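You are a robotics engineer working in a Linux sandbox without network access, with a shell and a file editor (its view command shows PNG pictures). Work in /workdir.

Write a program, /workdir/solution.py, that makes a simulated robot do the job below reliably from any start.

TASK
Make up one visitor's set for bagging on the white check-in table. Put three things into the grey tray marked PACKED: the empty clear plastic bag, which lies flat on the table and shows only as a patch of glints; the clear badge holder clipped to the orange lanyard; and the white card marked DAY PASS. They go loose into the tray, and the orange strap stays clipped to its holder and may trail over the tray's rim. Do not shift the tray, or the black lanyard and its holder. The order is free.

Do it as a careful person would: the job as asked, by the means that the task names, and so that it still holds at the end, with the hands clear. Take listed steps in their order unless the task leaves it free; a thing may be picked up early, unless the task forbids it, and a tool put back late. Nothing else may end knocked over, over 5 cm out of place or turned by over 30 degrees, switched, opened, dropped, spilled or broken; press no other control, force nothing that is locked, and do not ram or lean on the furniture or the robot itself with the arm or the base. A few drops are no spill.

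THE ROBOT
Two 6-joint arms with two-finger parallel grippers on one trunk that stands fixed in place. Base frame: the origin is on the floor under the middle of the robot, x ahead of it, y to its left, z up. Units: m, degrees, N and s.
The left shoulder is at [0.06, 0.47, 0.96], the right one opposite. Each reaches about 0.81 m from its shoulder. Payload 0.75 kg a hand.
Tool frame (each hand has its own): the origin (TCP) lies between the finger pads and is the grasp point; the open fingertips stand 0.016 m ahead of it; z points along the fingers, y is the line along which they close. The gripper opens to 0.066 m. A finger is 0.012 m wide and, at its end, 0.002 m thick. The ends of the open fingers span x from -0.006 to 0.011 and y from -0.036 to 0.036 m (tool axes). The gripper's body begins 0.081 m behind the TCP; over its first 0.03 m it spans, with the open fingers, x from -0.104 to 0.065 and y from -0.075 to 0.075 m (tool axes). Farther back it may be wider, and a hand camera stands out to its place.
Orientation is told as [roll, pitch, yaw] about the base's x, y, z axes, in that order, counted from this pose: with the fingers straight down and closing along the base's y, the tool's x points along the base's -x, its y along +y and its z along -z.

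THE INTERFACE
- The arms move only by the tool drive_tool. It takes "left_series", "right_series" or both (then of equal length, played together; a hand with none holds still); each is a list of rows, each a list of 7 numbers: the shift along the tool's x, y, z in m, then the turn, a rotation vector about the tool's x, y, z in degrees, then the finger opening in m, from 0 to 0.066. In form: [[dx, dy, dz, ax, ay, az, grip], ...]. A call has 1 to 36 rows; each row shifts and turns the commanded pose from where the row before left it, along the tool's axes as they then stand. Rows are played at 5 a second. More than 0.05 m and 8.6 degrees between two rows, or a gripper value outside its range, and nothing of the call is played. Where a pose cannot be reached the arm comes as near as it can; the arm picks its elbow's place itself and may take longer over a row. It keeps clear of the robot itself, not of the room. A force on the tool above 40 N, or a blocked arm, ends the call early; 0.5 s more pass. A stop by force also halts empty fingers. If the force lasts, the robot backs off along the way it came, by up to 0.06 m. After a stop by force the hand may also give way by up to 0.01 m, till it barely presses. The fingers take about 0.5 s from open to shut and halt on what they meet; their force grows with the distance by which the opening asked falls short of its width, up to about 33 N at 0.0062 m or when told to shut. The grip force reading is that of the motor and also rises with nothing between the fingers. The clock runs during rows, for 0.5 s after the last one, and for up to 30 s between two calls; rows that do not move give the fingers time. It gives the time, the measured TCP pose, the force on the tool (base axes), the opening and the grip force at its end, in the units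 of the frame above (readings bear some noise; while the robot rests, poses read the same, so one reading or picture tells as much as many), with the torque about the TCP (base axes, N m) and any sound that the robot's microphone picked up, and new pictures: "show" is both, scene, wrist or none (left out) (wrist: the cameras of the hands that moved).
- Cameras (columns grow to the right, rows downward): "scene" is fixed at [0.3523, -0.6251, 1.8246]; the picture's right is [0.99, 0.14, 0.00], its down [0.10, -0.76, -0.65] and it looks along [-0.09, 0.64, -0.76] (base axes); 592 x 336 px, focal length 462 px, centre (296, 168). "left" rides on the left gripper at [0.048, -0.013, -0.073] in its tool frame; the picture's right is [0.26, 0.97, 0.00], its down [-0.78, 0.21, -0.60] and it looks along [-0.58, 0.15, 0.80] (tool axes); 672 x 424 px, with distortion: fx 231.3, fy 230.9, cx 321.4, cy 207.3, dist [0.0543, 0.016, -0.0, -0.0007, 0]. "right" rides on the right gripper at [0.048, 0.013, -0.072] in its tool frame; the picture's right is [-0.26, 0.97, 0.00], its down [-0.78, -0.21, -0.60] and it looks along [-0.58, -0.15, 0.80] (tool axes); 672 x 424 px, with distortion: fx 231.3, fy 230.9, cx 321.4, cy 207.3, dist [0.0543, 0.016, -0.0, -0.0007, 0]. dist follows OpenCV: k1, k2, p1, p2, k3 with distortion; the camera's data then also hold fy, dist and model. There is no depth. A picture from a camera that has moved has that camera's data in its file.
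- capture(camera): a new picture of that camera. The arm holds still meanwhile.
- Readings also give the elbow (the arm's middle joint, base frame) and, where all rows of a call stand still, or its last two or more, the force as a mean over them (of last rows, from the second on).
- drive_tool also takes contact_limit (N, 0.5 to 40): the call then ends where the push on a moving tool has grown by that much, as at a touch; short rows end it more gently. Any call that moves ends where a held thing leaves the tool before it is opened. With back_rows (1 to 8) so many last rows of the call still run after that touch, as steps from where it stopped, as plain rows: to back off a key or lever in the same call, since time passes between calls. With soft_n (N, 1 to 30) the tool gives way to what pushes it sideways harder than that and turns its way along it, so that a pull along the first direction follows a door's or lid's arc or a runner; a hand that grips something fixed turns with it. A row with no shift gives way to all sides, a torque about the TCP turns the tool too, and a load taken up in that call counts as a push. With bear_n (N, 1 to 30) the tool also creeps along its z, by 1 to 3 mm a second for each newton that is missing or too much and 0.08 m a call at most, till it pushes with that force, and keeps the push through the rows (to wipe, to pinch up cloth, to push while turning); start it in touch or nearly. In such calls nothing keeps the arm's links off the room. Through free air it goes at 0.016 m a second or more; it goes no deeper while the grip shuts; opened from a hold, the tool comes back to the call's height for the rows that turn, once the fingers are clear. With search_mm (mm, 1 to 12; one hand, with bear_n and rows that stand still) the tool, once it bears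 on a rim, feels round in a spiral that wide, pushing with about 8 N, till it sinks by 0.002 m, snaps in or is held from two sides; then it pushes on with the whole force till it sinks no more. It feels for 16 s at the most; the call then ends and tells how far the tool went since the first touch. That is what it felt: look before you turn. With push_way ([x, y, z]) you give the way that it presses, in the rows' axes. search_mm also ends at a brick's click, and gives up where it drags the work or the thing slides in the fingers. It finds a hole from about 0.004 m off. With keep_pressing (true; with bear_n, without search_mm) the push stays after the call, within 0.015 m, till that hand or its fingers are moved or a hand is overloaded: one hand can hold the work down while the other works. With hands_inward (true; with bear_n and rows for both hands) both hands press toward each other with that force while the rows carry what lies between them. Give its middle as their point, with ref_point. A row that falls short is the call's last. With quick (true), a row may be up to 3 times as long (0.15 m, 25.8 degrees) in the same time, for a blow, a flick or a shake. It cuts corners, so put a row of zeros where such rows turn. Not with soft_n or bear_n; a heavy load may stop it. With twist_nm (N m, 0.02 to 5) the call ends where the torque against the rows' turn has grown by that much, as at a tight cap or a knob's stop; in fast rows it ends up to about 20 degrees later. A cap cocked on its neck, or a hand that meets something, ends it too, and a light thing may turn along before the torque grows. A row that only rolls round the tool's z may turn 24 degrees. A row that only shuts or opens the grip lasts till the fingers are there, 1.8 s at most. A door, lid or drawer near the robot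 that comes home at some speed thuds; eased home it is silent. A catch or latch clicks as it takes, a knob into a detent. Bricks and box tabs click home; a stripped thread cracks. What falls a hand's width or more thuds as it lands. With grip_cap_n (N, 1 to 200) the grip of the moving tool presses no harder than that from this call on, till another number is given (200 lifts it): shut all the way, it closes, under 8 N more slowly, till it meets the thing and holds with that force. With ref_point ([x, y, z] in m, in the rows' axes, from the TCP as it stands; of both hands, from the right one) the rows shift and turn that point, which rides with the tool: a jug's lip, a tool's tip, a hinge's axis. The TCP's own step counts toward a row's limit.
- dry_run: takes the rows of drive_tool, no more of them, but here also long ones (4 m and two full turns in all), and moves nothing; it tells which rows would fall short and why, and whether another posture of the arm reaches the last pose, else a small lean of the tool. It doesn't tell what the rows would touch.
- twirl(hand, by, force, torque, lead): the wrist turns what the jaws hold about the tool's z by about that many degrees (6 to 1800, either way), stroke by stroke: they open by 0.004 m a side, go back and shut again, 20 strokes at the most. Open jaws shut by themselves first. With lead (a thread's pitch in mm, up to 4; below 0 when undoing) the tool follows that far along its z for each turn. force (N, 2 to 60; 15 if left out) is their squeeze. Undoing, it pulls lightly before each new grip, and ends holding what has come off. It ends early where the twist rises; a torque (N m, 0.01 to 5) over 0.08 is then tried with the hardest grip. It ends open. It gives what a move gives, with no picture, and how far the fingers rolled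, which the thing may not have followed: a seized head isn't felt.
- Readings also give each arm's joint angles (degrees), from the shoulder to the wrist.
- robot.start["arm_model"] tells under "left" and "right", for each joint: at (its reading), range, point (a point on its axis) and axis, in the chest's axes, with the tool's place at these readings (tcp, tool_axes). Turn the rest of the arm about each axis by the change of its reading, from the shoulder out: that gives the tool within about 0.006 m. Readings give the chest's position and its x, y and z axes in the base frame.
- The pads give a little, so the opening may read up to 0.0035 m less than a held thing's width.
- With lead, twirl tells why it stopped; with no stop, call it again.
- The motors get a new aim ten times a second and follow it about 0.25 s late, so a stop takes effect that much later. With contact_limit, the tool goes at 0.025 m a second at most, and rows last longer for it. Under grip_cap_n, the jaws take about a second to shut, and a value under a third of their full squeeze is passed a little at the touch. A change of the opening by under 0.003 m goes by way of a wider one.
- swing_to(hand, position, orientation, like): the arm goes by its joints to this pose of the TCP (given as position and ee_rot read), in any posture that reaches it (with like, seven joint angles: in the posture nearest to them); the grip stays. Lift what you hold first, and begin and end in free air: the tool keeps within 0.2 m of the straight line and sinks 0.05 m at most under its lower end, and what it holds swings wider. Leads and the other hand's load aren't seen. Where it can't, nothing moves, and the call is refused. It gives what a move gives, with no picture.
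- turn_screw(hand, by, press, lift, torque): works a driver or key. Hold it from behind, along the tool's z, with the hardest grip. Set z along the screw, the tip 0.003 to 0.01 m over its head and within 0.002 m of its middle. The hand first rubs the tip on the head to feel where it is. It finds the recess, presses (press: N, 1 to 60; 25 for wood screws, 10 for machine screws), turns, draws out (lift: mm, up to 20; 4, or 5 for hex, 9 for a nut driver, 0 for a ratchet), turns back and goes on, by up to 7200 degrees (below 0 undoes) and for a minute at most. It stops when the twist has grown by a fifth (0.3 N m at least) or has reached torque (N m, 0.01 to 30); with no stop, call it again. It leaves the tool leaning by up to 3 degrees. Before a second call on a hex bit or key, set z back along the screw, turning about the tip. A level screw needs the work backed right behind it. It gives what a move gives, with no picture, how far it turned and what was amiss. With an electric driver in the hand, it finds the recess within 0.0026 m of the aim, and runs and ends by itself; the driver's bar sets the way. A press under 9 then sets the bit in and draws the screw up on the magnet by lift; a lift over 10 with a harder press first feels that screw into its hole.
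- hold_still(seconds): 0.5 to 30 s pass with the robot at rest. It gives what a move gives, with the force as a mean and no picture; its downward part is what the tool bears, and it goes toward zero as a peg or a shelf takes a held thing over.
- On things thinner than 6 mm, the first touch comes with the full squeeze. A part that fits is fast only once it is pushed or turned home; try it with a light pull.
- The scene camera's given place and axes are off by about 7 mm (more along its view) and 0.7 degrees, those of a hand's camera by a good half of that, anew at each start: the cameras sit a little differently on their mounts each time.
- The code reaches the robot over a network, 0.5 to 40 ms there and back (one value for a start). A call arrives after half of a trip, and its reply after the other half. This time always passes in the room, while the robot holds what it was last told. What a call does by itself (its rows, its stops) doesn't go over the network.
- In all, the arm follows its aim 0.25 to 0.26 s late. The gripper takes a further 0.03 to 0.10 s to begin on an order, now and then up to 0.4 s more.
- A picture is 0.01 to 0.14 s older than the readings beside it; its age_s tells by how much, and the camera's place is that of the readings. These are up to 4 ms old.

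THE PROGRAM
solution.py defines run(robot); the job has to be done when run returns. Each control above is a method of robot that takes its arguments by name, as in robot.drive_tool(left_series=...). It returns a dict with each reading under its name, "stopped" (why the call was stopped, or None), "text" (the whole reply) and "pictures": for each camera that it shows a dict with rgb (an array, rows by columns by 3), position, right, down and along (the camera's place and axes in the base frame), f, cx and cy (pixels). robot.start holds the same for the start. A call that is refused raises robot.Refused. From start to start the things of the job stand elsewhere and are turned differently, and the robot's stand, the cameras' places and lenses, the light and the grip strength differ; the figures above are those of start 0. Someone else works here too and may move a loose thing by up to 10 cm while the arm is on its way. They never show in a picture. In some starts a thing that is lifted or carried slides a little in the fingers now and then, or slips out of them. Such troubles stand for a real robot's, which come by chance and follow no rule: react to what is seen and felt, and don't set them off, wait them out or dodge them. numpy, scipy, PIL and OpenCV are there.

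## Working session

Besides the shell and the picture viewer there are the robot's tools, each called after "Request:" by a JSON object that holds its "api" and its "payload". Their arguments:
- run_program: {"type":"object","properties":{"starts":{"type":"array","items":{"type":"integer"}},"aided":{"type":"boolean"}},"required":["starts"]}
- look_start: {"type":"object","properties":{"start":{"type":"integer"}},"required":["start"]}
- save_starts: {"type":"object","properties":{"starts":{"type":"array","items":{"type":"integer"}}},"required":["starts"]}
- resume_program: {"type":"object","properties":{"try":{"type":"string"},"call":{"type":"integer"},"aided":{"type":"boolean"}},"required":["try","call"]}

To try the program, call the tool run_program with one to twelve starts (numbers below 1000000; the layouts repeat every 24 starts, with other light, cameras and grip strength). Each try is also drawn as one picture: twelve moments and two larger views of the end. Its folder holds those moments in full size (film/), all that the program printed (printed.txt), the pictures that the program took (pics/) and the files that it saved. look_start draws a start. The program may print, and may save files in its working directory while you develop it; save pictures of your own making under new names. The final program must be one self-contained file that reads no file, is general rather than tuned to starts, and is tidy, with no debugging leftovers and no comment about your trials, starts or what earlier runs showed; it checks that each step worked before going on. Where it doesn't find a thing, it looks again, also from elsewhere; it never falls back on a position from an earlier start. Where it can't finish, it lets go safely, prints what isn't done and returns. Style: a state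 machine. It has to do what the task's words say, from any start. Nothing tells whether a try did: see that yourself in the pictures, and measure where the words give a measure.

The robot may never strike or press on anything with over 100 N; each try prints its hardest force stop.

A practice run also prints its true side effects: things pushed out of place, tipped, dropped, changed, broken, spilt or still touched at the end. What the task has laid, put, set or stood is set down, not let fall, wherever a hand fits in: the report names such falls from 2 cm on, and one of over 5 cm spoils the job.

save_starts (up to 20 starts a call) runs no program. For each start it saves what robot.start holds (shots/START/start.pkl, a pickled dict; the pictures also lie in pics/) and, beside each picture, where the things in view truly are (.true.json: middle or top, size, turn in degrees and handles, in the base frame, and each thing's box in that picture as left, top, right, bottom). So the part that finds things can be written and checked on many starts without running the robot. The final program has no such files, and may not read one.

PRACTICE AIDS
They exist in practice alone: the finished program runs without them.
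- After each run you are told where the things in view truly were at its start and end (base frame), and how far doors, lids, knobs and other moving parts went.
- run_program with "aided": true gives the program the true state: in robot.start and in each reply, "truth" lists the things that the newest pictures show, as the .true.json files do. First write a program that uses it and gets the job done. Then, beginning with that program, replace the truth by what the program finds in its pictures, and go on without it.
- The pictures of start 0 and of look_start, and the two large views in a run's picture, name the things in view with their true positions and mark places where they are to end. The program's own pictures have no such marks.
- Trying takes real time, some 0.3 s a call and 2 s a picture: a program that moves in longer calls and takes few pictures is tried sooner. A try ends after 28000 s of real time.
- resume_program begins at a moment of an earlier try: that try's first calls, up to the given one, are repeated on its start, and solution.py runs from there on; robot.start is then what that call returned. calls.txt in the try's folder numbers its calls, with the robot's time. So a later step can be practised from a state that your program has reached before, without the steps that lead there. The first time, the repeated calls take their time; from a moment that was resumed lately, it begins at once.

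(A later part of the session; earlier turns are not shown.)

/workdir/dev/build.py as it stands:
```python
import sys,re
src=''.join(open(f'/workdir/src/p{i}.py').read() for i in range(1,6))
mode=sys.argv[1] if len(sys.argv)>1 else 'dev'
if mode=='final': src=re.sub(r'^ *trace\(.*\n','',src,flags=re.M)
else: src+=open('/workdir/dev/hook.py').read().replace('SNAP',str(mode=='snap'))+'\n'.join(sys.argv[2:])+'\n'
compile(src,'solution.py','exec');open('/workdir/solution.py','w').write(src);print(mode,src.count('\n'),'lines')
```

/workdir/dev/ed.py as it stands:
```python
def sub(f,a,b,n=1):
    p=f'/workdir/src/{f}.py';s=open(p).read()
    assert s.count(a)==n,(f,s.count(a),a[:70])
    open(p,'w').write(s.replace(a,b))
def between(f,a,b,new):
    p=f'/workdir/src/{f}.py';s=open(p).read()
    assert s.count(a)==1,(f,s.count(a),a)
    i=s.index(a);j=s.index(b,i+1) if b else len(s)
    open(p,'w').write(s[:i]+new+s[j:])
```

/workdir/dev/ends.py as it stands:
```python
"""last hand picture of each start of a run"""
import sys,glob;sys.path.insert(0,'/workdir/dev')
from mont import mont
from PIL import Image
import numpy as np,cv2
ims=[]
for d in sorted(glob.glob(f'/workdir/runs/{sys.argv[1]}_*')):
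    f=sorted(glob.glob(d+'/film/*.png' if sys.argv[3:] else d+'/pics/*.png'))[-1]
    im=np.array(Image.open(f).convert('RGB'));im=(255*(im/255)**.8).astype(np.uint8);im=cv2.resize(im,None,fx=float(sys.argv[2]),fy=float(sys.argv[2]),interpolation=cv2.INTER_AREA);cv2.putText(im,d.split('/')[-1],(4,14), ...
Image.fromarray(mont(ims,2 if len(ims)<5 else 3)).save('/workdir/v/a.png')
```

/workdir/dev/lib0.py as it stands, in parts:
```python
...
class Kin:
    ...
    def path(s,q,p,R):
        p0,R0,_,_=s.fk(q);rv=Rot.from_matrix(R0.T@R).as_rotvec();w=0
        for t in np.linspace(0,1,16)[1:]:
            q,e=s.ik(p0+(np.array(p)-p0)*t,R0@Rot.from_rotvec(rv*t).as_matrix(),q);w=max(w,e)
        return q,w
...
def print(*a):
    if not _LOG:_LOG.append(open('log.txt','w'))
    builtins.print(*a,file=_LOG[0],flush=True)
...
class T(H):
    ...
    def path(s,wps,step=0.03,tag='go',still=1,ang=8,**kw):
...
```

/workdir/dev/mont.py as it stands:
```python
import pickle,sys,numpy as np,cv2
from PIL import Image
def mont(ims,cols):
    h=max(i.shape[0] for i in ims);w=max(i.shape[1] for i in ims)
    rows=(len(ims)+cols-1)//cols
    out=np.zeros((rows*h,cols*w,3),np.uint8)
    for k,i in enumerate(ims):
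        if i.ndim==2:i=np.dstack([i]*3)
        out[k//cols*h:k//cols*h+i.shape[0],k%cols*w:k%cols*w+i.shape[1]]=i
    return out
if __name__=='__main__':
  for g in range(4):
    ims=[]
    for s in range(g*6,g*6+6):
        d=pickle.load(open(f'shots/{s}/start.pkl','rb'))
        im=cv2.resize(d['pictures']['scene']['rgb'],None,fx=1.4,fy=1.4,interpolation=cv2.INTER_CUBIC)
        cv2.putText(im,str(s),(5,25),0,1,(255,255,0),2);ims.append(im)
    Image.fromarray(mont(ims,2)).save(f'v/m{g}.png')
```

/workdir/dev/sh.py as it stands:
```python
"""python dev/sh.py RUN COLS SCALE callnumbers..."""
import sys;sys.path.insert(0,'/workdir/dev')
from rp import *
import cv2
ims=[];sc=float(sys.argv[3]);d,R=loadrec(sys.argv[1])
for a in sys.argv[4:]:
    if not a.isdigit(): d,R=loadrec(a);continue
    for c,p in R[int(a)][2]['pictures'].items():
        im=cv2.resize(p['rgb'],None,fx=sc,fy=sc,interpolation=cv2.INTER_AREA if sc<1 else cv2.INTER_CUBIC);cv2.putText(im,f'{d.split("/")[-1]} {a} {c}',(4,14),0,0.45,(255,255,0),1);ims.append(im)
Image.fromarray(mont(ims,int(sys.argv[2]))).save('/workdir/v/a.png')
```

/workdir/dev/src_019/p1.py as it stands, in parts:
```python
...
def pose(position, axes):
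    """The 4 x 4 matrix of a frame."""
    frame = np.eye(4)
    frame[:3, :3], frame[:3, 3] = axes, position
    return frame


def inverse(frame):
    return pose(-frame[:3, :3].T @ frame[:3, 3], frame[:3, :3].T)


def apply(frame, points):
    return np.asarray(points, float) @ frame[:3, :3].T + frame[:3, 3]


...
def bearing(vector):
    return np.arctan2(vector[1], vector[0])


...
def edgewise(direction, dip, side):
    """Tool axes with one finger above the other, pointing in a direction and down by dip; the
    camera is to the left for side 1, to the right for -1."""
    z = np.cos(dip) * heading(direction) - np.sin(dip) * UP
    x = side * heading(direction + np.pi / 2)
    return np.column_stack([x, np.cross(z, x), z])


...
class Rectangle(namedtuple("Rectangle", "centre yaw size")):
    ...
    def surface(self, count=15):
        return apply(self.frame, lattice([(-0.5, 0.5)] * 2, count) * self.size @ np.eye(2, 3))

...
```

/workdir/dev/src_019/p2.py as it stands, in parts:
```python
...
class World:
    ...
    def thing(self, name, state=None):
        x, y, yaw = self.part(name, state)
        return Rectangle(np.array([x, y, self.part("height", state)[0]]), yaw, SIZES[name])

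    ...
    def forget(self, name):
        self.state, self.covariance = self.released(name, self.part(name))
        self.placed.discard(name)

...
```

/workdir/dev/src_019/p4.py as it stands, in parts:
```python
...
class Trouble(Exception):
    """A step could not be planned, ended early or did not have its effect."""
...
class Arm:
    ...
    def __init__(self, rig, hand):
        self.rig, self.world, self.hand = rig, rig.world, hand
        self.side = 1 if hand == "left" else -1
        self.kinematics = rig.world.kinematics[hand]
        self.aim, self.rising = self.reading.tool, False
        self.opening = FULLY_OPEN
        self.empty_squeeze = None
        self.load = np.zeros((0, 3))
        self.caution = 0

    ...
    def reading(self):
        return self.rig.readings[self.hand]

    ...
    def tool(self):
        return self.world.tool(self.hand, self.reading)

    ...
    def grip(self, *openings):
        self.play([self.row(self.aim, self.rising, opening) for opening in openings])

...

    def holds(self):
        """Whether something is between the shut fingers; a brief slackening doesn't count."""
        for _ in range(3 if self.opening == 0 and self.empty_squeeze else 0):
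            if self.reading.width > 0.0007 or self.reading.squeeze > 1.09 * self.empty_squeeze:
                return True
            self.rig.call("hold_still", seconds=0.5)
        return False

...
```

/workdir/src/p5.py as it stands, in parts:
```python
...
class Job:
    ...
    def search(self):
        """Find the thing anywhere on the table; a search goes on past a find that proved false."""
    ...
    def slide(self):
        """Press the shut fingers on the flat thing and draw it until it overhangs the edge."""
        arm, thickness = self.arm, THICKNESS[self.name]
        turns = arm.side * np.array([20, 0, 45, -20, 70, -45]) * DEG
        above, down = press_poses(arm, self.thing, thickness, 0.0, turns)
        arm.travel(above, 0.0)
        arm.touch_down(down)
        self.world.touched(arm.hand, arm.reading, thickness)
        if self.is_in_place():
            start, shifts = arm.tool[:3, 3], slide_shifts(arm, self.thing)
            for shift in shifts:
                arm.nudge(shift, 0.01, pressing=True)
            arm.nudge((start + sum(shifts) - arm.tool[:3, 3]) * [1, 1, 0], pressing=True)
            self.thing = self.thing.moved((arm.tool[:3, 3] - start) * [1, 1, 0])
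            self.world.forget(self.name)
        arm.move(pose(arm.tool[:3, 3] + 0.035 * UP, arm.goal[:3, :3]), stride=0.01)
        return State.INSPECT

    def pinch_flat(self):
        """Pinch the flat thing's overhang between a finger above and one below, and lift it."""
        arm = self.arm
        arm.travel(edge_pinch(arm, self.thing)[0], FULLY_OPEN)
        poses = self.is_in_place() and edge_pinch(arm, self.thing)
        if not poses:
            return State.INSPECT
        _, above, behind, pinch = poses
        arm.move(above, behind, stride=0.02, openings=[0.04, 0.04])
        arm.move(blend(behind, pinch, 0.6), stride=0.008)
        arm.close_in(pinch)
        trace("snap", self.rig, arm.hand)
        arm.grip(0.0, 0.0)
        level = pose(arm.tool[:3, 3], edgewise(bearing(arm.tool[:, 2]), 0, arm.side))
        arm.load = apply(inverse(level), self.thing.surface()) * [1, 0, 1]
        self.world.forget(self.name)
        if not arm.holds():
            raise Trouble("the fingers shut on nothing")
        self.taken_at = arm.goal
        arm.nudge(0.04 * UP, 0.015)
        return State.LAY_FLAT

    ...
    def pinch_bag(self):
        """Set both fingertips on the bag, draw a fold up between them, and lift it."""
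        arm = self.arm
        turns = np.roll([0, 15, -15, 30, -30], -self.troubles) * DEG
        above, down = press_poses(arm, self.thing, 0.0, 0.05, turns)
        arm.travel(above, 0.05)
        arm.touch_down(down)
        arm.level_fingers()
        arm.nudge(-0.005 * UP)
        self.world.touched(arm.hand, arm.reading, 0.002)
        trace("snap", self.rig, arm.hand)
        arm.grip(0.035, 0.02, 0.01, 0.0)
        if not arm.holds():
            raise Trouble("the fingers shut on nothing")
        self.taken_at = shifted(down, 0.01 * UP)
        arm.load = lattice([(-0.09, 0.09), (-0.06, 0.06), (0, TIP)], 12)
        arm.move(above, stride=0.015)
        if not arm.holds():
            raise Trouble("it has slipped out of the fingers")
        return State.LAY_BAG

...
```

```bash
cd /workdir && python dev/lg.py 020 0 | sed -E 's/ edge .*\] / /; s/ edge .*\]$//' | grep -v slant | cut -c1-330; python dev/ends.py 020 0.8 film
```

```text
=== 020_start0
0 start <SURV> <CHOO> <SEAR>
INSPECT card [6 4 0] tray [18 0 1]
SLIDE card [1 1 0] tray [-1 4 0]
INSPECT card [4 -2 -1] tray [-2 3 0]
PINCH_FLAT card [0 -1 0] tray [-2 2 0]
LAY_FLAT card [-3 -2 1] tray [-3 3 0]
SLIP card 12 of 18
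   34 snap scene ('card' [0.342 0.084 1.006] -120.0 82 [0.943 1.07]) ('holder' [0.282 -0.18 0.942] 180.0 0 [0.94 0.943]) ('bag' [0.568 0.213 0.941] None None None)
RECOVER card [-66 151 -25] tray [-3 3 0] <CONF> <CHOO> <SEAR>
INSPECT bag [-13 9 10] tray [-3 2 0]
PINCH_BAG bag [-4 -1 5] tray [-3 2 0]
LAY_BAG bag [13 -2 5] tray [-2 2 0]
SLIP bag 9 of 15
   59 snap scene ('card' [0.335 0.017 0.943] 86.0 180 [0.943 0.943]) ('holder' [0.282 -0.18 0.942] 180.0 0 [0.94 0.943]) ('bag' [0.428 0.058 0.959] None None None)
RECOVER bag [136 154 5] tray [-2 2 0] <CONF> <CHOO> <SEAR>
INSPECT holder [-2 -2 0] tray [-2 2 0]
PINCH_FLAT holder [-1 2 0] tray [-3 1 0]
LAY_FLAT holder [-6 1 0] tray [-6 -1 0]
SLIP holder 15 of 20
   83 snap scene ('card' [0.331 0.022 0.943] 85.0 180 [0.943 0.943]) ('holder' [0.343 -0.029 0.946] -160.0 1 [0.943 0.949]) ('bag' [0.428 0.058 0.959] None None None)
RECOVER holder [-66 -153 -20] tray [-6 -1 0]
LAY_FLAT holder [-66 -153 -20] tray [-6 -1 0] <CONF> <CHOO>
FINISH holder [-66 -153 -20] tray [-7 -2 0]
cpu 6.631319726 
 lay_flat (day pass): slipped (emulated)
lay_bag (plastic bag): slipped (emulated)
lay_flat (orange lanyard's badge holder): slipped (emulated)
The day pass ok;The plastic bag ok;The orange lanyard's badge holder ok;
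=== 020_start1
0 start <SURV> <CHOO> <SEAR>
INSPECT card [-13 1 -1] tray [3 -2 2]
SLIDE card [4 -2 -1] tray [3 -2 0]
INSPECT card [9 -3 0] tray [4 -3 0]
PINCH_FLAT card [5 -1 0] tray [4 -2 0]
LAY_FLAT card [3 -7 0] tray [2 -1 0]
SLIP card 5 of 19
   32 snap scene ('card' [0.352 0.371 0.94] 99.0 180 [0.94 0.94]) ('holder' [0.332 -0.13 0.942] 180.0 0 [0.94 0.943]) ('bag' [0.618 0.263 0.941] None None None)
RECOVER card [-34 -11 -3] tray [2 -1 0] <CONF> <SEAR>
INSPECT card [-2 -2 -2] tray [3 -2 0]
SLIDE card [3 -1 0] tray [3 -2 0]
INSPECT card [7 -1 0] tray [3 -2 0]
PINCH_FLAT card [4 -2 -1] tray [3 -2 0]
LAY_FLAT card [3 -5 -1] tray [3 -2 0] <CONF> <CHOO> <SEAR>
INSPECT bag [13 -8 6] tray [3 -2 0]
PINCH_BAG bag [4 0 -3] tray [3 -2 0]
LAY_BAG bag [17 -9 -3] tray [3 -2 0]
SLIP bag 7 of 16
   90 snap scene ('card' [0.448 0.143 0.943] 98.0 180 [0.943 0.943]) ('holder' [0.332 -0.13 0.942] 180.0 0 [0.94 0.943]) ('bag' [0.484 0.195 0.967] None None None)
RECOVER bag [138 68 -3] tray [3 -2 0] <CONF> <CHOO> <SEAR>
INSPECT holder [-4 2 -1] tray [3 -2 0]
PINCH_FLAT holder [4 1 0] tray [5 1 1]
LAY_FLAT holder [1 0 0] tray [3 -2 0]
SLIP holder 14 of 20
   114 snap scene ('card' [0.449 0.144 0.943] 98.0 180 [0.943 0.943]) ('holder' [0.415 0.076 0.964] -38.0 22 [0.943 0.984]) ('bag' [0.465 0.195 0.954] None None None)
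RECOVER holder [-82 -208 38] tray [3 -2 0] <CONF> <CHOO>
FINISH holder [-82 -208 38] tray [3 -2 0]
cpu 9.350130005 
 lay_flat (day pass): slipped (emulated)
lay_bag (plastic bag): slipped (emulated)
lay_flat (orange lanyard's badge holder): slipped (emulated)
The day pass ok;The plastic bag ok;The orange lanyard's badge holder ok;
=== 020_start3
0 start <SURV> <CHOO> <SEAR>
INSPECT card [-1 0 -1] tray [-10 -1 -3]
SLIDE card [10 -4 0] tray [6 -4 -1]
INSPECT card [45 46 -5] tray [2 -2 -1]
INSPECT card [10 -3 0] tray [5 -3 0]
SLIDE card [8 -1 -1] tray [6 -1 -1]
INSPECT card [9 0 -1] tray [5 0 -1]
PINCH_FLAT card [6 0 -1] tray [5 0 -1]
LAY_FLAT card [5 3 0] tray [5 0 -1]
SLIP card 22 of 25
   43 snap scene ('card' [0.449 0.087 0.943] -20.0 0 [0.943 0.943]) ('holder' [0.382 -0.13 0.942] 180.0 0 [0.94 0.943]) ('bag' [0.668 0.263 0.941] None None None)
RECOVER card [-57 287 -2] tray [5 0 -1]
LAY_FLAT card [-57 287 -2] tray [5 0 -1] <CONF> <CHOO> <SEAR>
INSPECT bag [6 -3 -1] tray [5 1 -1]
PINCH_BAG bag [5 5 1] tray [5 1 -1]
LAY_BAG bag [37 -9 1] tray [4 1 -1]
SLIP bag 13 of 14
   69 snap scene ('card' [0.449 0.087 0.943] -20.0 0 [0.943 0.943]) ('holder' [0.382 -0.13 0.942] 180.0 0 [0.94 0.943]) ('bag' [0.451 0.072 0.954] None None None)
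RECOVER bag [222 196 1] tray [4 1 -1]
LAY_BAG bag [222 196 1] tray [4 1 -1] <CONF> <CHOO> <SEAR>
INSPECT holder [0 -5 0] tray [4 1 -1]
PINCH_FLAT holder [6 3 0] tray [5 3 0]
LAY_FLAT holder [4 1 0] tray [3 1 -1]
SLIP holder 11 of 18
   95 snap scene ('card' [0.45 0.092 0.943] -18.0 0 [0.943 0.943]) ('holder' [0.409 -0.081 0.967] 37.0 150 [0.939 0.994]) ('bag' [0.456 0.096 0.953] None None None)
RECOVER holder [-22 -48 -37] tray [3 1 -1]
LAY_FLAT holder [-22 -48 -37] tray [3 1 -1] <CONF> <SEAR>
RECOVER holder [-22 -48 -37] tray [4 2 -1] <CONF> <SEAR>
RECOVER holder [-22 -48 -37] tray [4 1 -1] <CONF> <SEAR>
RECOVER holder [-22 -48 -37] tray [4 2 -1] <CHOO>
FINISH holder [-22 -48 -37] tray [4 2 -1]
cpu 19.185271353 
 lay_flat (day pass): slipped (emulated)
lay_bag (plastic bag): slipped (emulated)
lay_flat (orange lanyard's badge holder): slipped (emulated)
search (orange lanyard's badge holder): it is not in sight
search (orange lanyard's badge holder): it is not in sight
search (orange lanyard's badge holder): it is not in sight
The day pass ok;The plastic bag ok;NOT DONE: the orange lanyard's badge holder was not seen in the tray.

=== 020_start7
0 start <SURV> <CHOO> <SEAR>
INSPECT card [2 -6 1] tray [20 -4 0]
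SLIDE card [13 -4 0] tray [10 -4 0]
INSPECT card [14 -4 0] tray [10 -5 0]
PINCH_FLAT card [12 -5 -1] tray [11 -4 0]
LAY_FLAT card [7 -5 0] tray [6 -2 0]
SLIP card 15 of 17
   33 snap scene ('card' [0.397 0.083 0.943] 151.0 0 [0.943 0.943]) ('holder' [0.282 -0.13 0.942] 180.0 0 [0.94 0.943]) ('bag' [0.568 0.263 0.941] None None None)
RECOVER card [-99 181 -3] tray [6 -2 0] <CONF> <CHOO> <SEAR>
INSPECT bag [-2 2 2] tray [6 -2 0]
PINCH_BAG bag [8 3 1] tray [6 -2 0]
LAY_BAG bag [14 -5 1] tray [7 -3 0]
SLIP bag 0 of 13
   59 snap scene ('card' [0.397 0.083 0.943] 151.0 0 [0.943 0.943]) ('holder' [0.282 -0.13 0.942] 180.0 0 [0.94 0.943]) ('bag' [0.563 0.27 0.953] None None None)
RECOVER bag [13 -4 1] tray [7 -3 0] <CONF> <SEAR>
INSPECT bag [26 -12 18] tray [7 -2 0]
PINCH_BAG bag [28 -7 0] tray [7 -2 0]
LAY_BAG bag [46 -17 0] tray [8 -2 0] <CONF> <CHOO> <SEAR>
INSPECT holder [7 2 -1] tray [8 -3 0]
PINCH_FLAT holder [12 2 0] tray [12 2 0]
LAY_FLAT holder [10 2 0] tray [11 1 0]
SLIP holder 13 of 20
   114 snap scene ('card' [0.397 0.083 0.943] 151.0 0 [0.943 0.943]) ('holder' [0.304 -0.065 0.953] -164.0 13 [0.94 0.967]) ('bag' [0.382 0.087 0.958] None None None)
RECOVER holder [-11 -64 -16] tray [11 1 0] <CONF> <SEAR>
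INSPECT holder [2 12 12] tray [11 1 0]
SLIDE holder [12 4 3] tray [11 1 0]
INSPECT holder [15 7 4] tray [11 1 0]
SLIDE holder [12 2 1] tray [11 1 0]
INSPECT holder [17 2 0] tray [11 1 0]
PINCH_FLAT holder [12 1 0] tray [11 1 0]
LAY_FLAT holder [11 3 1] tray [11 1 0] <CONF> <CHOO>
FINISH holder [-149 -146 -40] tray [11 1 0]
cpu 11.281519881 
 lay_flat (day pass): slipped (emulated)
lay_bag (plastic bag): slipped (emulated)
lay_flat (orange lanyard's badge holder): slipped (emulated)
The day pass ok;The plastic bag ok;The orange lanyard's badge holder ok;
```

View /workdir/v/a.png

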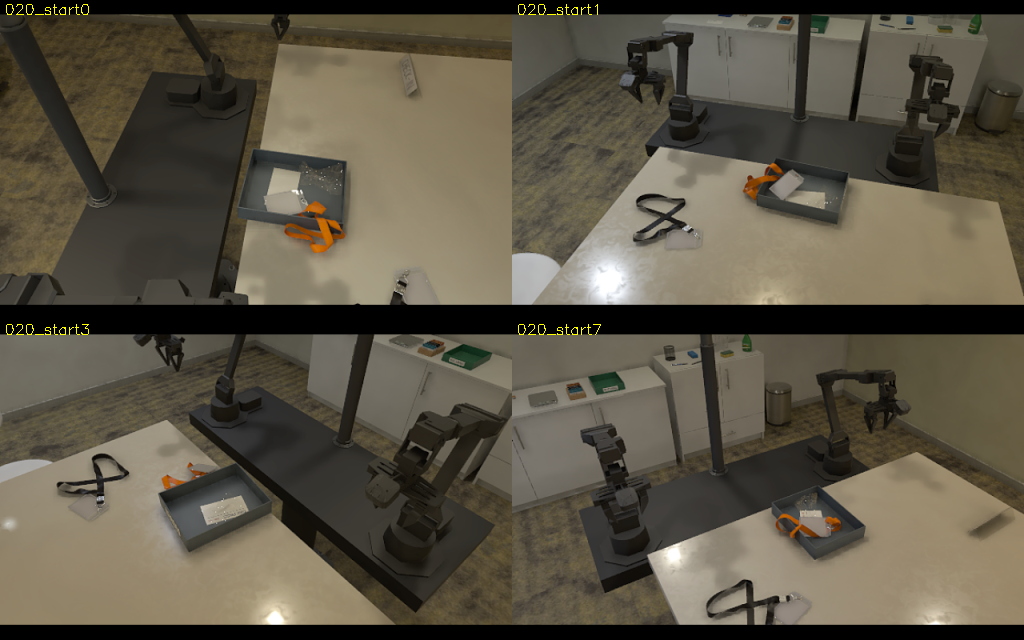

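```bash
cd /workdir && grep -h -A5 "^SLIP" runs/020_start3/log.txt | cut -c1-170; python dev/lg.py 020_start3 1 | tail -14 | cut -c1-900; python dev/sh.py 020_start3 3 0.7 95 108 110 115 117 119
```

```text
SLIP card 22 of 25
  42 l 25r t=63.2 p=[0.4495, 0.106, 1.0845] r=[53.8, -0.8, -77.8] F=[-7.9, 13.1, -3.2] w=0.0 g=26.3 
  43 snap scene ('card', [0.449, 0.087, 0.943], -20.0, 0, [0.943, 0.943]) ('holder', [0.382, -0.13, 0.942], 180.0, 0, [0.94, 0.943]) ('bag', [0.668, 0.263, 0.941], None, 
## RECOVER card thing [-57, 287, -2] tray [5, 0, -1] edge 0.3529 -0.5 h 0.9439 [ 0.4 -0.4 -0.3 -1.3 -1.  -2.5]
  44 l 6r t=65.0 p=[0.4496, 0.1051, 1.1028] r=[53.9, -1.0, -77.7] F=[-0.1, 2.7, -7.9] w=0.0 g=25.7 
## LAY_FLAT card thing [-57, 287, -2] tray [5, 0, -1] edge 0.3529 -0.5 h 0.9439 [ 0.4 -0.4 -0.3 -1.3 -1.  -2.5]
--
SLIP bag 13 of 14
  68 l 16r t=111.3 p=[0.4566, 0.0871, 1.0605] r=[-13.4, -14.1, -2.5] F=[6.4, -4.8, 0.7] w=0.0 g=25.3 
  69 snap scene ('card', [0.449, 0.087, 0.943], -20.0, 0, [0.943, 0.943]) ('holder', [0.382, -0.13, 0.942], 180.0, 0, [0.94, 0.943]) ('bag', [0.451, 0.072, 0.954], None, 
## RECOVER bag thing [222, 196, 1] tray [4, 1, -1] edge 0.3529 -0.5 h 0.9435 [ 0.5 -0.2 -0.5 -1.1 -0.8 -2.3]
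  70 l 5r t=112.9 p=[0.4543, 0.0888, 1.0889] r=[-13.9, -14.7, -2.5] F=[-15.7, 16.1, -12.5] w=0.0 g=25.9 
## LAY_BAG bag thing [222, 196, 1] tray [4, 1, -1] edge 0.3529 -0.5 h 0.9435 [ 0.5 -0.2 -0.5 -1.1 -0.8 -2.3]
--
SLIP holder 11 of 18
  94 r 14r t=157.3 p=[0.3778, -0.0552, 1.1276] r=[-67.6, 9.0, 106.6] F=[-6.4, -13.2, -4.1] w=0.0 g=25.1 
  95 snap scene ('card', [0.45, 0.092, 0.943], -18.0, 0, [0.943, 0.943]) ('holder', [0.409, -0.081, 0.967], 37.0, 150, [0.939, 0.994]) ('bag', [0.456, 0.096, 0.953], None
## RECOVER holder thing [-22, -48, -37] tray [3, 1, -1] edge 0.3553 -0.1 h 0.9438 [-1.  -0.2 -0.2  2.8 -1.   4.6]
  96 r 6r t=159.1 p=[0.3786, -0.0541, 1.1443] r=[-67.4, 9.2, 106.5] F=[0.9, -1.4, -8.8] w=0.0 g=25.5 
## LAY_FLAT holder thing [-22, -48, -37] tray [3, 1, -1] edge 0.3553 -0.1 h 0.9438 [-1.  -0.2 -0.2  2.8 -1.   4.6]
LAY_FLAT holder [-22 -48 -37] tray [3 1 -1] edge 0.3553 -0.1 h 0.9438 [-1. -0.2 -0.2 2.8 -1. 4.6] <CONF> |104ri t0.85/34 H31.56 |106ri t1.00/34 H1.44 |108ri t0.95/42 H16.36 |110ri t0.68/21 H3.16 <SEAR> |111sc H0.21 |113ri H0.42 h0.46/36 |115ri H0.3 h0.41/28 |117ri H0.16 |119ri H0.39 h0.51/36 |122l H0.0 |124l H0.0 |126l H0.0 |129ri H0.0 |131ri H0.17 |133ri H0.15 |135ri H0.27 |137ri H0.0 |139sc H0.21
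RECOVER holder [-22 -48 -37] tray [4 2 -1] edge 0.3556 -0.1 h 0.9439 [-1. -0.2 -0.3 2.8 -1. 4.4] <CONF> |142ri t0.86/36 H33.08 |144ri t1.00/34 H0.48 |146ri t0.93/38 H14.96 |148ri t0.65/20 H3.24 <SEAR> |149sc H0.21 |151ri H0.42 h0.49/37 |153ri H0.29 |155ri H0.16 |157ri H0.37 h0.52/37 |160l H0.0 |162l H0.0 |164l H0.0 |167ri H0.0 |169ri H0.16 |171ri H0.15 |173ri H0.27 |175ri H0.0 |177sc H0.21
RECOVER holder [-22 -48 -37] tray [4 1 -1] edge 0.3555 -0.1 h 0.9439 [-1. -0.2 -0.3 2.8 -1.1 4.4] <CONF> |180ri t0.86/36 H33.36 |182ri t1.00/34 H1.12 |184ri t0.95/40 H15.44 |186ri t0.65/20 H4.36 <SEAR> |187sc H0.21 |189ri H0.38 h0.48/36 |191ri H0.33 h0.41/32 |193ri H0.16 |195ri H0.4 h0.51/36 |198l H0.0 |200l H0.0 |202l H0.0 |205ri H0.0 |207ri H0.16 |209ri H0.18 |211ri H0.28 |213ri H0.0 |215sc H0.22
RECOVER holder [-22 -48 -37] tray [4 2 -1] edge 0.3556 -0.1 h 0.9439 [-0.9 -0.2 -0.3 2.7 -1.1 4.4] <CHOO>
FINISH holder [-22 -48 -37] tray [4 2 -1] edge 0.3556 -0.1 h 0.9439 [-0.9 -0.2 -0.3 2.7 -1.1 4.4]
cpu 19.185271353 
 lay_flat (day pass): slipped (emulated)
lay_bag (plastic bag): slipped (emulated)
lay_flat (orange lanyard's badge holder): slipped (emulated)
search (orange lanyard's badge holder): it is not in sight
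search (orange lanyard's badge holder): it is not in sight
search (orange lanyard's badge holder): it is not in sight
The day pass ok;The plastic bag ok;NOT DONE: the orange lanyard's badge holder was not seen in the tray.
```

View /workdir/v/a.png

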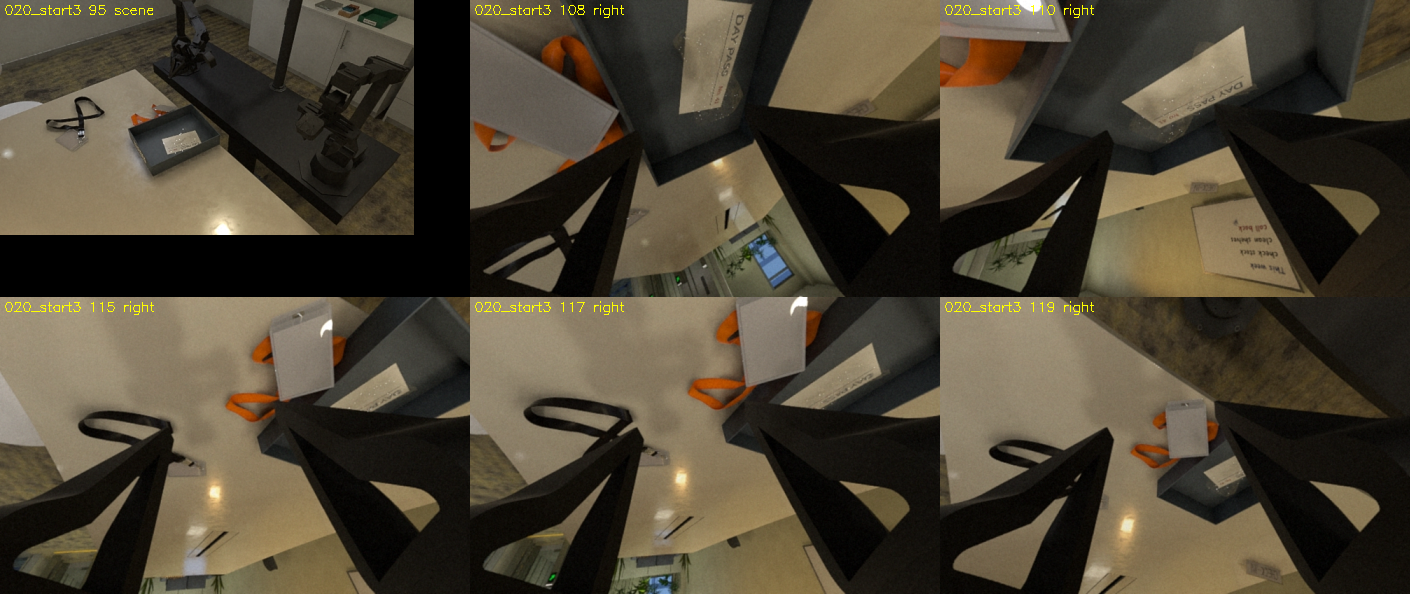

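```bash
cd /workdir && cat > dev/gf.py <<'E'
"""grip readings per state"""
import sys,glob,re
for r in sys.argv[1:]:
  for d in sorted(glob.glob(f'/workdir/runs/{r}_*')+glob.glob(f'/workdir/runs/{r}')):
    out=d.split('/')[-1];st=''
    for l in open(d+'/log.txt'):
        if l.startswith('##'): st=' '+l.split()[1][0]+l.split()[2][0]+':'
        m=re.search(r' w=([\d.]+) g=([-\d.]+)',l)
        if m and float(m[2])>4 or m and float(m[1])<.004: out+=st+(' %.1f/'%(float(m[1])*1e3) if float(m[1]) else ' ')+'%.1f'%float(m[2]);st=''
    print(out)
E
python dev/gf.py 020_start3 020_start0 018 019
```

```text
020_start3 Ic: 22.8 Sc: 24.3 24.4 23.9 23.8 24.9 24.5 24.6 Sc: 25.1 25.6 25.5 26.0 26.0 25.2 25.4 26.1 Pc: 0.7/32.9 31.0 Lc: 26.3 Rc: 25.7 Lc: 25.9 25.4 25.9 Pb: 1.7/22.6 1.7/22.9 Lb: 25.3 Rb: 25.9 Lb: 26.1 26.0 25.8 Ih: 22.6 Ph: 3.0/32.6 2.0/32.9 Lh: 25.1 Rh: 25.5 Lh: 25.0 25.2 25.4
020_start0 Ic: 25.5 Sc: 26.0 26.3 25.6 25.9 25.5 25.7 26.0 26.0 26.3 Pc: 33.1 0.9 Lc: 25.9 Rc: 26.0 25.9 25.4 Pb: 1.9/8.7 1.9/8.8 Lb: 25.8 Rb: 25.8 26.1 26.2 Ih: 23.1 Ph: 3.3/32.2 1.9/33.3 Lh: 25.3 Rh: 25.6 Lh: 25.8 25.7 25.3
018_start12 Ic: 25.8 Sc: 25.3 25.4 25.3 25.4 25.4 25.8 25.6 25.3 Pc: 0.4/32.7 30.7 Lc: 31.2 30.6 30.9 Pb: 2.0/5.9 2.0/5.7 Lb: 2.0/6.0 2.0/5.8 2.0/6.4 Ih: 26.4 Ph: 3.2/33.2 2.0/33.1 Lh: 2.0/33.1 2.0/32.4 2.0/33.2
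018_start13 Ic: 25.1 Sc: 24.8 25.0 24.9 24.9 25.0 24.7 25.2 25.0 24.9 Pc: 0.4/33.0 30.9 Lc: 30.3 31.6 31.2 Pb: 1.9/9.2 1.9/9.4 Lb: 1.9/9.3 1.9/9.2 1.9/9.3 Ih: 25.0 Ph: 3.0/32.8 1.9/33.0 Lh: 1.9/33.3 1.9/32.5 1.9/32.7
018_start14 Ic: 14.9 Sc: 16.4 16.6 16.2 16.5 16.3 16.5 17.1 16.1 16.9 Pc: 20.3 20.4 Lc: 19.6 20.1 19.9 Pb: 3.2/2.9 1.8/21.4 Lb: 1.8/20.9 1.8/21.2 1.8/21.0 Ih: 16.5 Ph: 3.2/20.8 2.1/20.7 Lh: 2.1/20.5 2.1/20.9 2.1/21.2
018_start15 Ic: 25.1 Sc: 25.7 26.2 25.4 25.4 25.8 25.7 25.6 26.1 Pc: 32.7 31.0 Lc: 30.7 30.4 31.0 Pb: 1.8/18.5 1.8/18.1 Lb: 1.8/18.0 1.8/17.9 1.8/18.4 Sh: 24.4 Ph: 3.2/33.0 2.0/32.9 Lh: 2.0/33.0 2.0/33.1 2.0/33.2
018_start16 Ic: 21.3 Sc: 20.0 19.9 19.8 20.3 20.9 19.8 20.1 19.5 20.5 Pc: 28.0 26.3 Lc: 26.2 25.6 25.6 Pb: 2.0/9.5 1.9/9.1 Lb: 1.9/9.5 1.9/9.4 1.9/9.3 Ih: 21.9 Ph: 3.2/28.3 2.1/28.0 Lh: 2.1/27.7 2.1/28.2 2.1/27.5
018_start6 Ic: 19.9 Sc: 21.4 22.0 21.5 22.3 22.3 22.1 22.4 21.8 Pc: 27.8 27.0 Lc: 26.4 26.3 26.3 Pb: 1.7/28.3 1.7/28.2 Lb: 1.7/28.1 1.7/27.1 1.7/28.3 Ih: 22.2 Ph: 3.6/28.4 2.2/27.7 Lh: 2.2/28.4 2.2/27.5 2.2/28.4
019_start17 Ic: 17.4 Sc: 16.5 17.8 17.7 17.0 17.1 17.3 17.1 16.9 17.2 Pc: 0.4/22.1 20.7 Lc: 20.9 21.2 21.1 Pb: 1.9/11.4 1.8/10.7 Lb: 1.8/11.0 1.8/10.9 1.8/10.9 Ih: 16.2 Ph: 3.6/22.1 2.2/22.4 Lh: 2.2/22.0 2.2/21.7 2.2/21.7
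019_start18 Ic: 24.5 Sc: 24.4 24.2 24.4 24.3 24.2 24.0 24.4 24.1 24.0 Pc: 32.2 31.2 Lc: 30.9 31.1 31.4 Pb: 1.9/30.8 1.9/30.5 Lb: 1.9/30.5 1.9/30.9 1.9/30.9 Ih: 25.6 Ph: 3.0/33.3 1.9/33.0 Lh: 1.9/33.0 1.9/33.3 1.9/33.4
019_start20 Ic: 23.4 Sc: 20.3 20.4 20.4 20.3 20.1 20.3 20.3 20.4 20.4 Pc: 0.3/29.0 27.3 Lc: 27.3 27.1 27.1 Pb: 1.8/9.4 1.8/9.3 Lb: 1.8/9.3 1.8/9.5 1.8/9.4 Sh: 22.6 Ph: 3.4/29.1 2.1/28.7 Lh: 2.1/28.7 2.6/28.7 4.4/29.1
019_start21 Ic: 14.6 Sc: 14.6 14.2 14.6 14.6 14.6 14.9 14.5 14.5 Pc: 0.3/21.0 20.2 Lc: 20.0 20.0 20.0 Pb: 2.0/9.7 2.0/9.7 Lb: 2.0/9.9 2.0/9.8 2.0/10.2 Sb: 15.1 Ph: 3.1/21.2 2.0/21.5 Lh: 2.0/20.7 2.0/21.4 2.0/20.7
019_start22 Ic: 23.4 Sc: 26.2 25.8 25.6 25.2 25.4 25.9 25.8 26.0 25.6 Pc: 31.4 30.7 Lc: 30.7 30.5 31.4 Pb: 2.0/12.1 2.0/10.9 Lb: 2.0/11.0 2.0/11.4 2.0/10.9 Ih: 25.3 Ph: 3.1/33.1 2.0/33.1 Lh: 2.0/32.9 2.3/32.6 4.9/33.5 4.6/12.0
019_start23 Ic: 24.9 Sc: 25.9 26.1 25.8 26.0 25.7 25.9 25.8 25.4 Pc: 32.6 30.6 Lc: 31.1 30.9 30.7 Pb: 2.0/19.6 2.0/19.2 Lb: 2.0/18.7 2.0/18.7 2.0/19.2 Ih: 25.4 Ph: 3.1/33.1 2.0/33.1 Lh: 2.0/33.1 2.0/32.9 2.0/32.6
```

```bash
cd /workdir && cat > /tmp/e.py <<'E'
import sys;sys.path.insert(0,'dev')
from ed import *
sub('p4','''        self.empty_squeeze = None
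''','''        self.empty_squeeze = self.least_squeeze = None
''')
sub('p4','''    def holds(self):
        """Whether something is between the shut fingers; a brief slackening doesn't count."""
        for _ in range(3 if self.opening == 0 and self.empty_squeeze else 0):
            if self.reading.width > 0.0007 or self.reading.squeeze > 1.09 * self.empty_squeeze:
''','''    def pinch(self, *openings):
        """Shut the fingers by way of these openings on something, however thin."""
        self.grip(*openings, 0.0)
        self.least_squeeze = max(1.09 * self.empty_squeeze, 0.86 * self.reading.squeeze)
        if not self.holds():
            raise Trouble("the fingers shut on nothing")

    def check_hold(self):
        if not self.holds():
            raise Trouble("it has slipped out of the fingers")

    def holds(self):
        """Whether opening or squeeze shows a thing between the shut fingers in one of three readings."""
        for _ in range(3):
            if self.reading.width > 0.0007 or self.reading.squeeze > self.least_squeeze:
''')
sub('p5','''        arm.grip(0.0, 0.0)
        level = pose(arm.tool[:3, 3], edgewise(bearing(arm.tool[:, 2]), 0, arm.side))
        arm.load = apply(inverse(level), self.thing.surface()) * [1, 0, 1]
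        self.world.forget(self.name)
        if not arm.holds():
            raise Trouble("the fingers shut on nothing")
''','''        self.world.forget(self.name)
        arm.pinch(0.0)
        level = pose(arm.tool[:3, 3], edgewise(bearing(arm.tool[:, 2]), 0, arm.side))
        arm.load = apply(inverse(level), self.thing.surface()) * [1, 0, 1]
''')
sub('p5','''        arm.grip(0.035, 0.02, 0.01, 0.0)
        if not arm.holds():
            raise Trouble("the fingers shut on nothing")
''','''        arm.pinch(0.035, 0.02, 0.01)
''')
s=open('src/p5.py').read()
s=s.replace('''        if not arm.holds():
            raise Trouble("it has slipped out of the fingers")
''','''        arm.check_hold()
''')
open('src/p5.py','w').write(s)
E
python /tmp/e.py; grep -n "holds()\|check_hold" src/p5.py; python dev/build.py dev
```

```text
324:        arm.check_hold()
348:        arm.check_hold()
357:        arm.check_hold()
383:        if len(self.arm.load) and self.arm.holds():
dev 1517 lines
```

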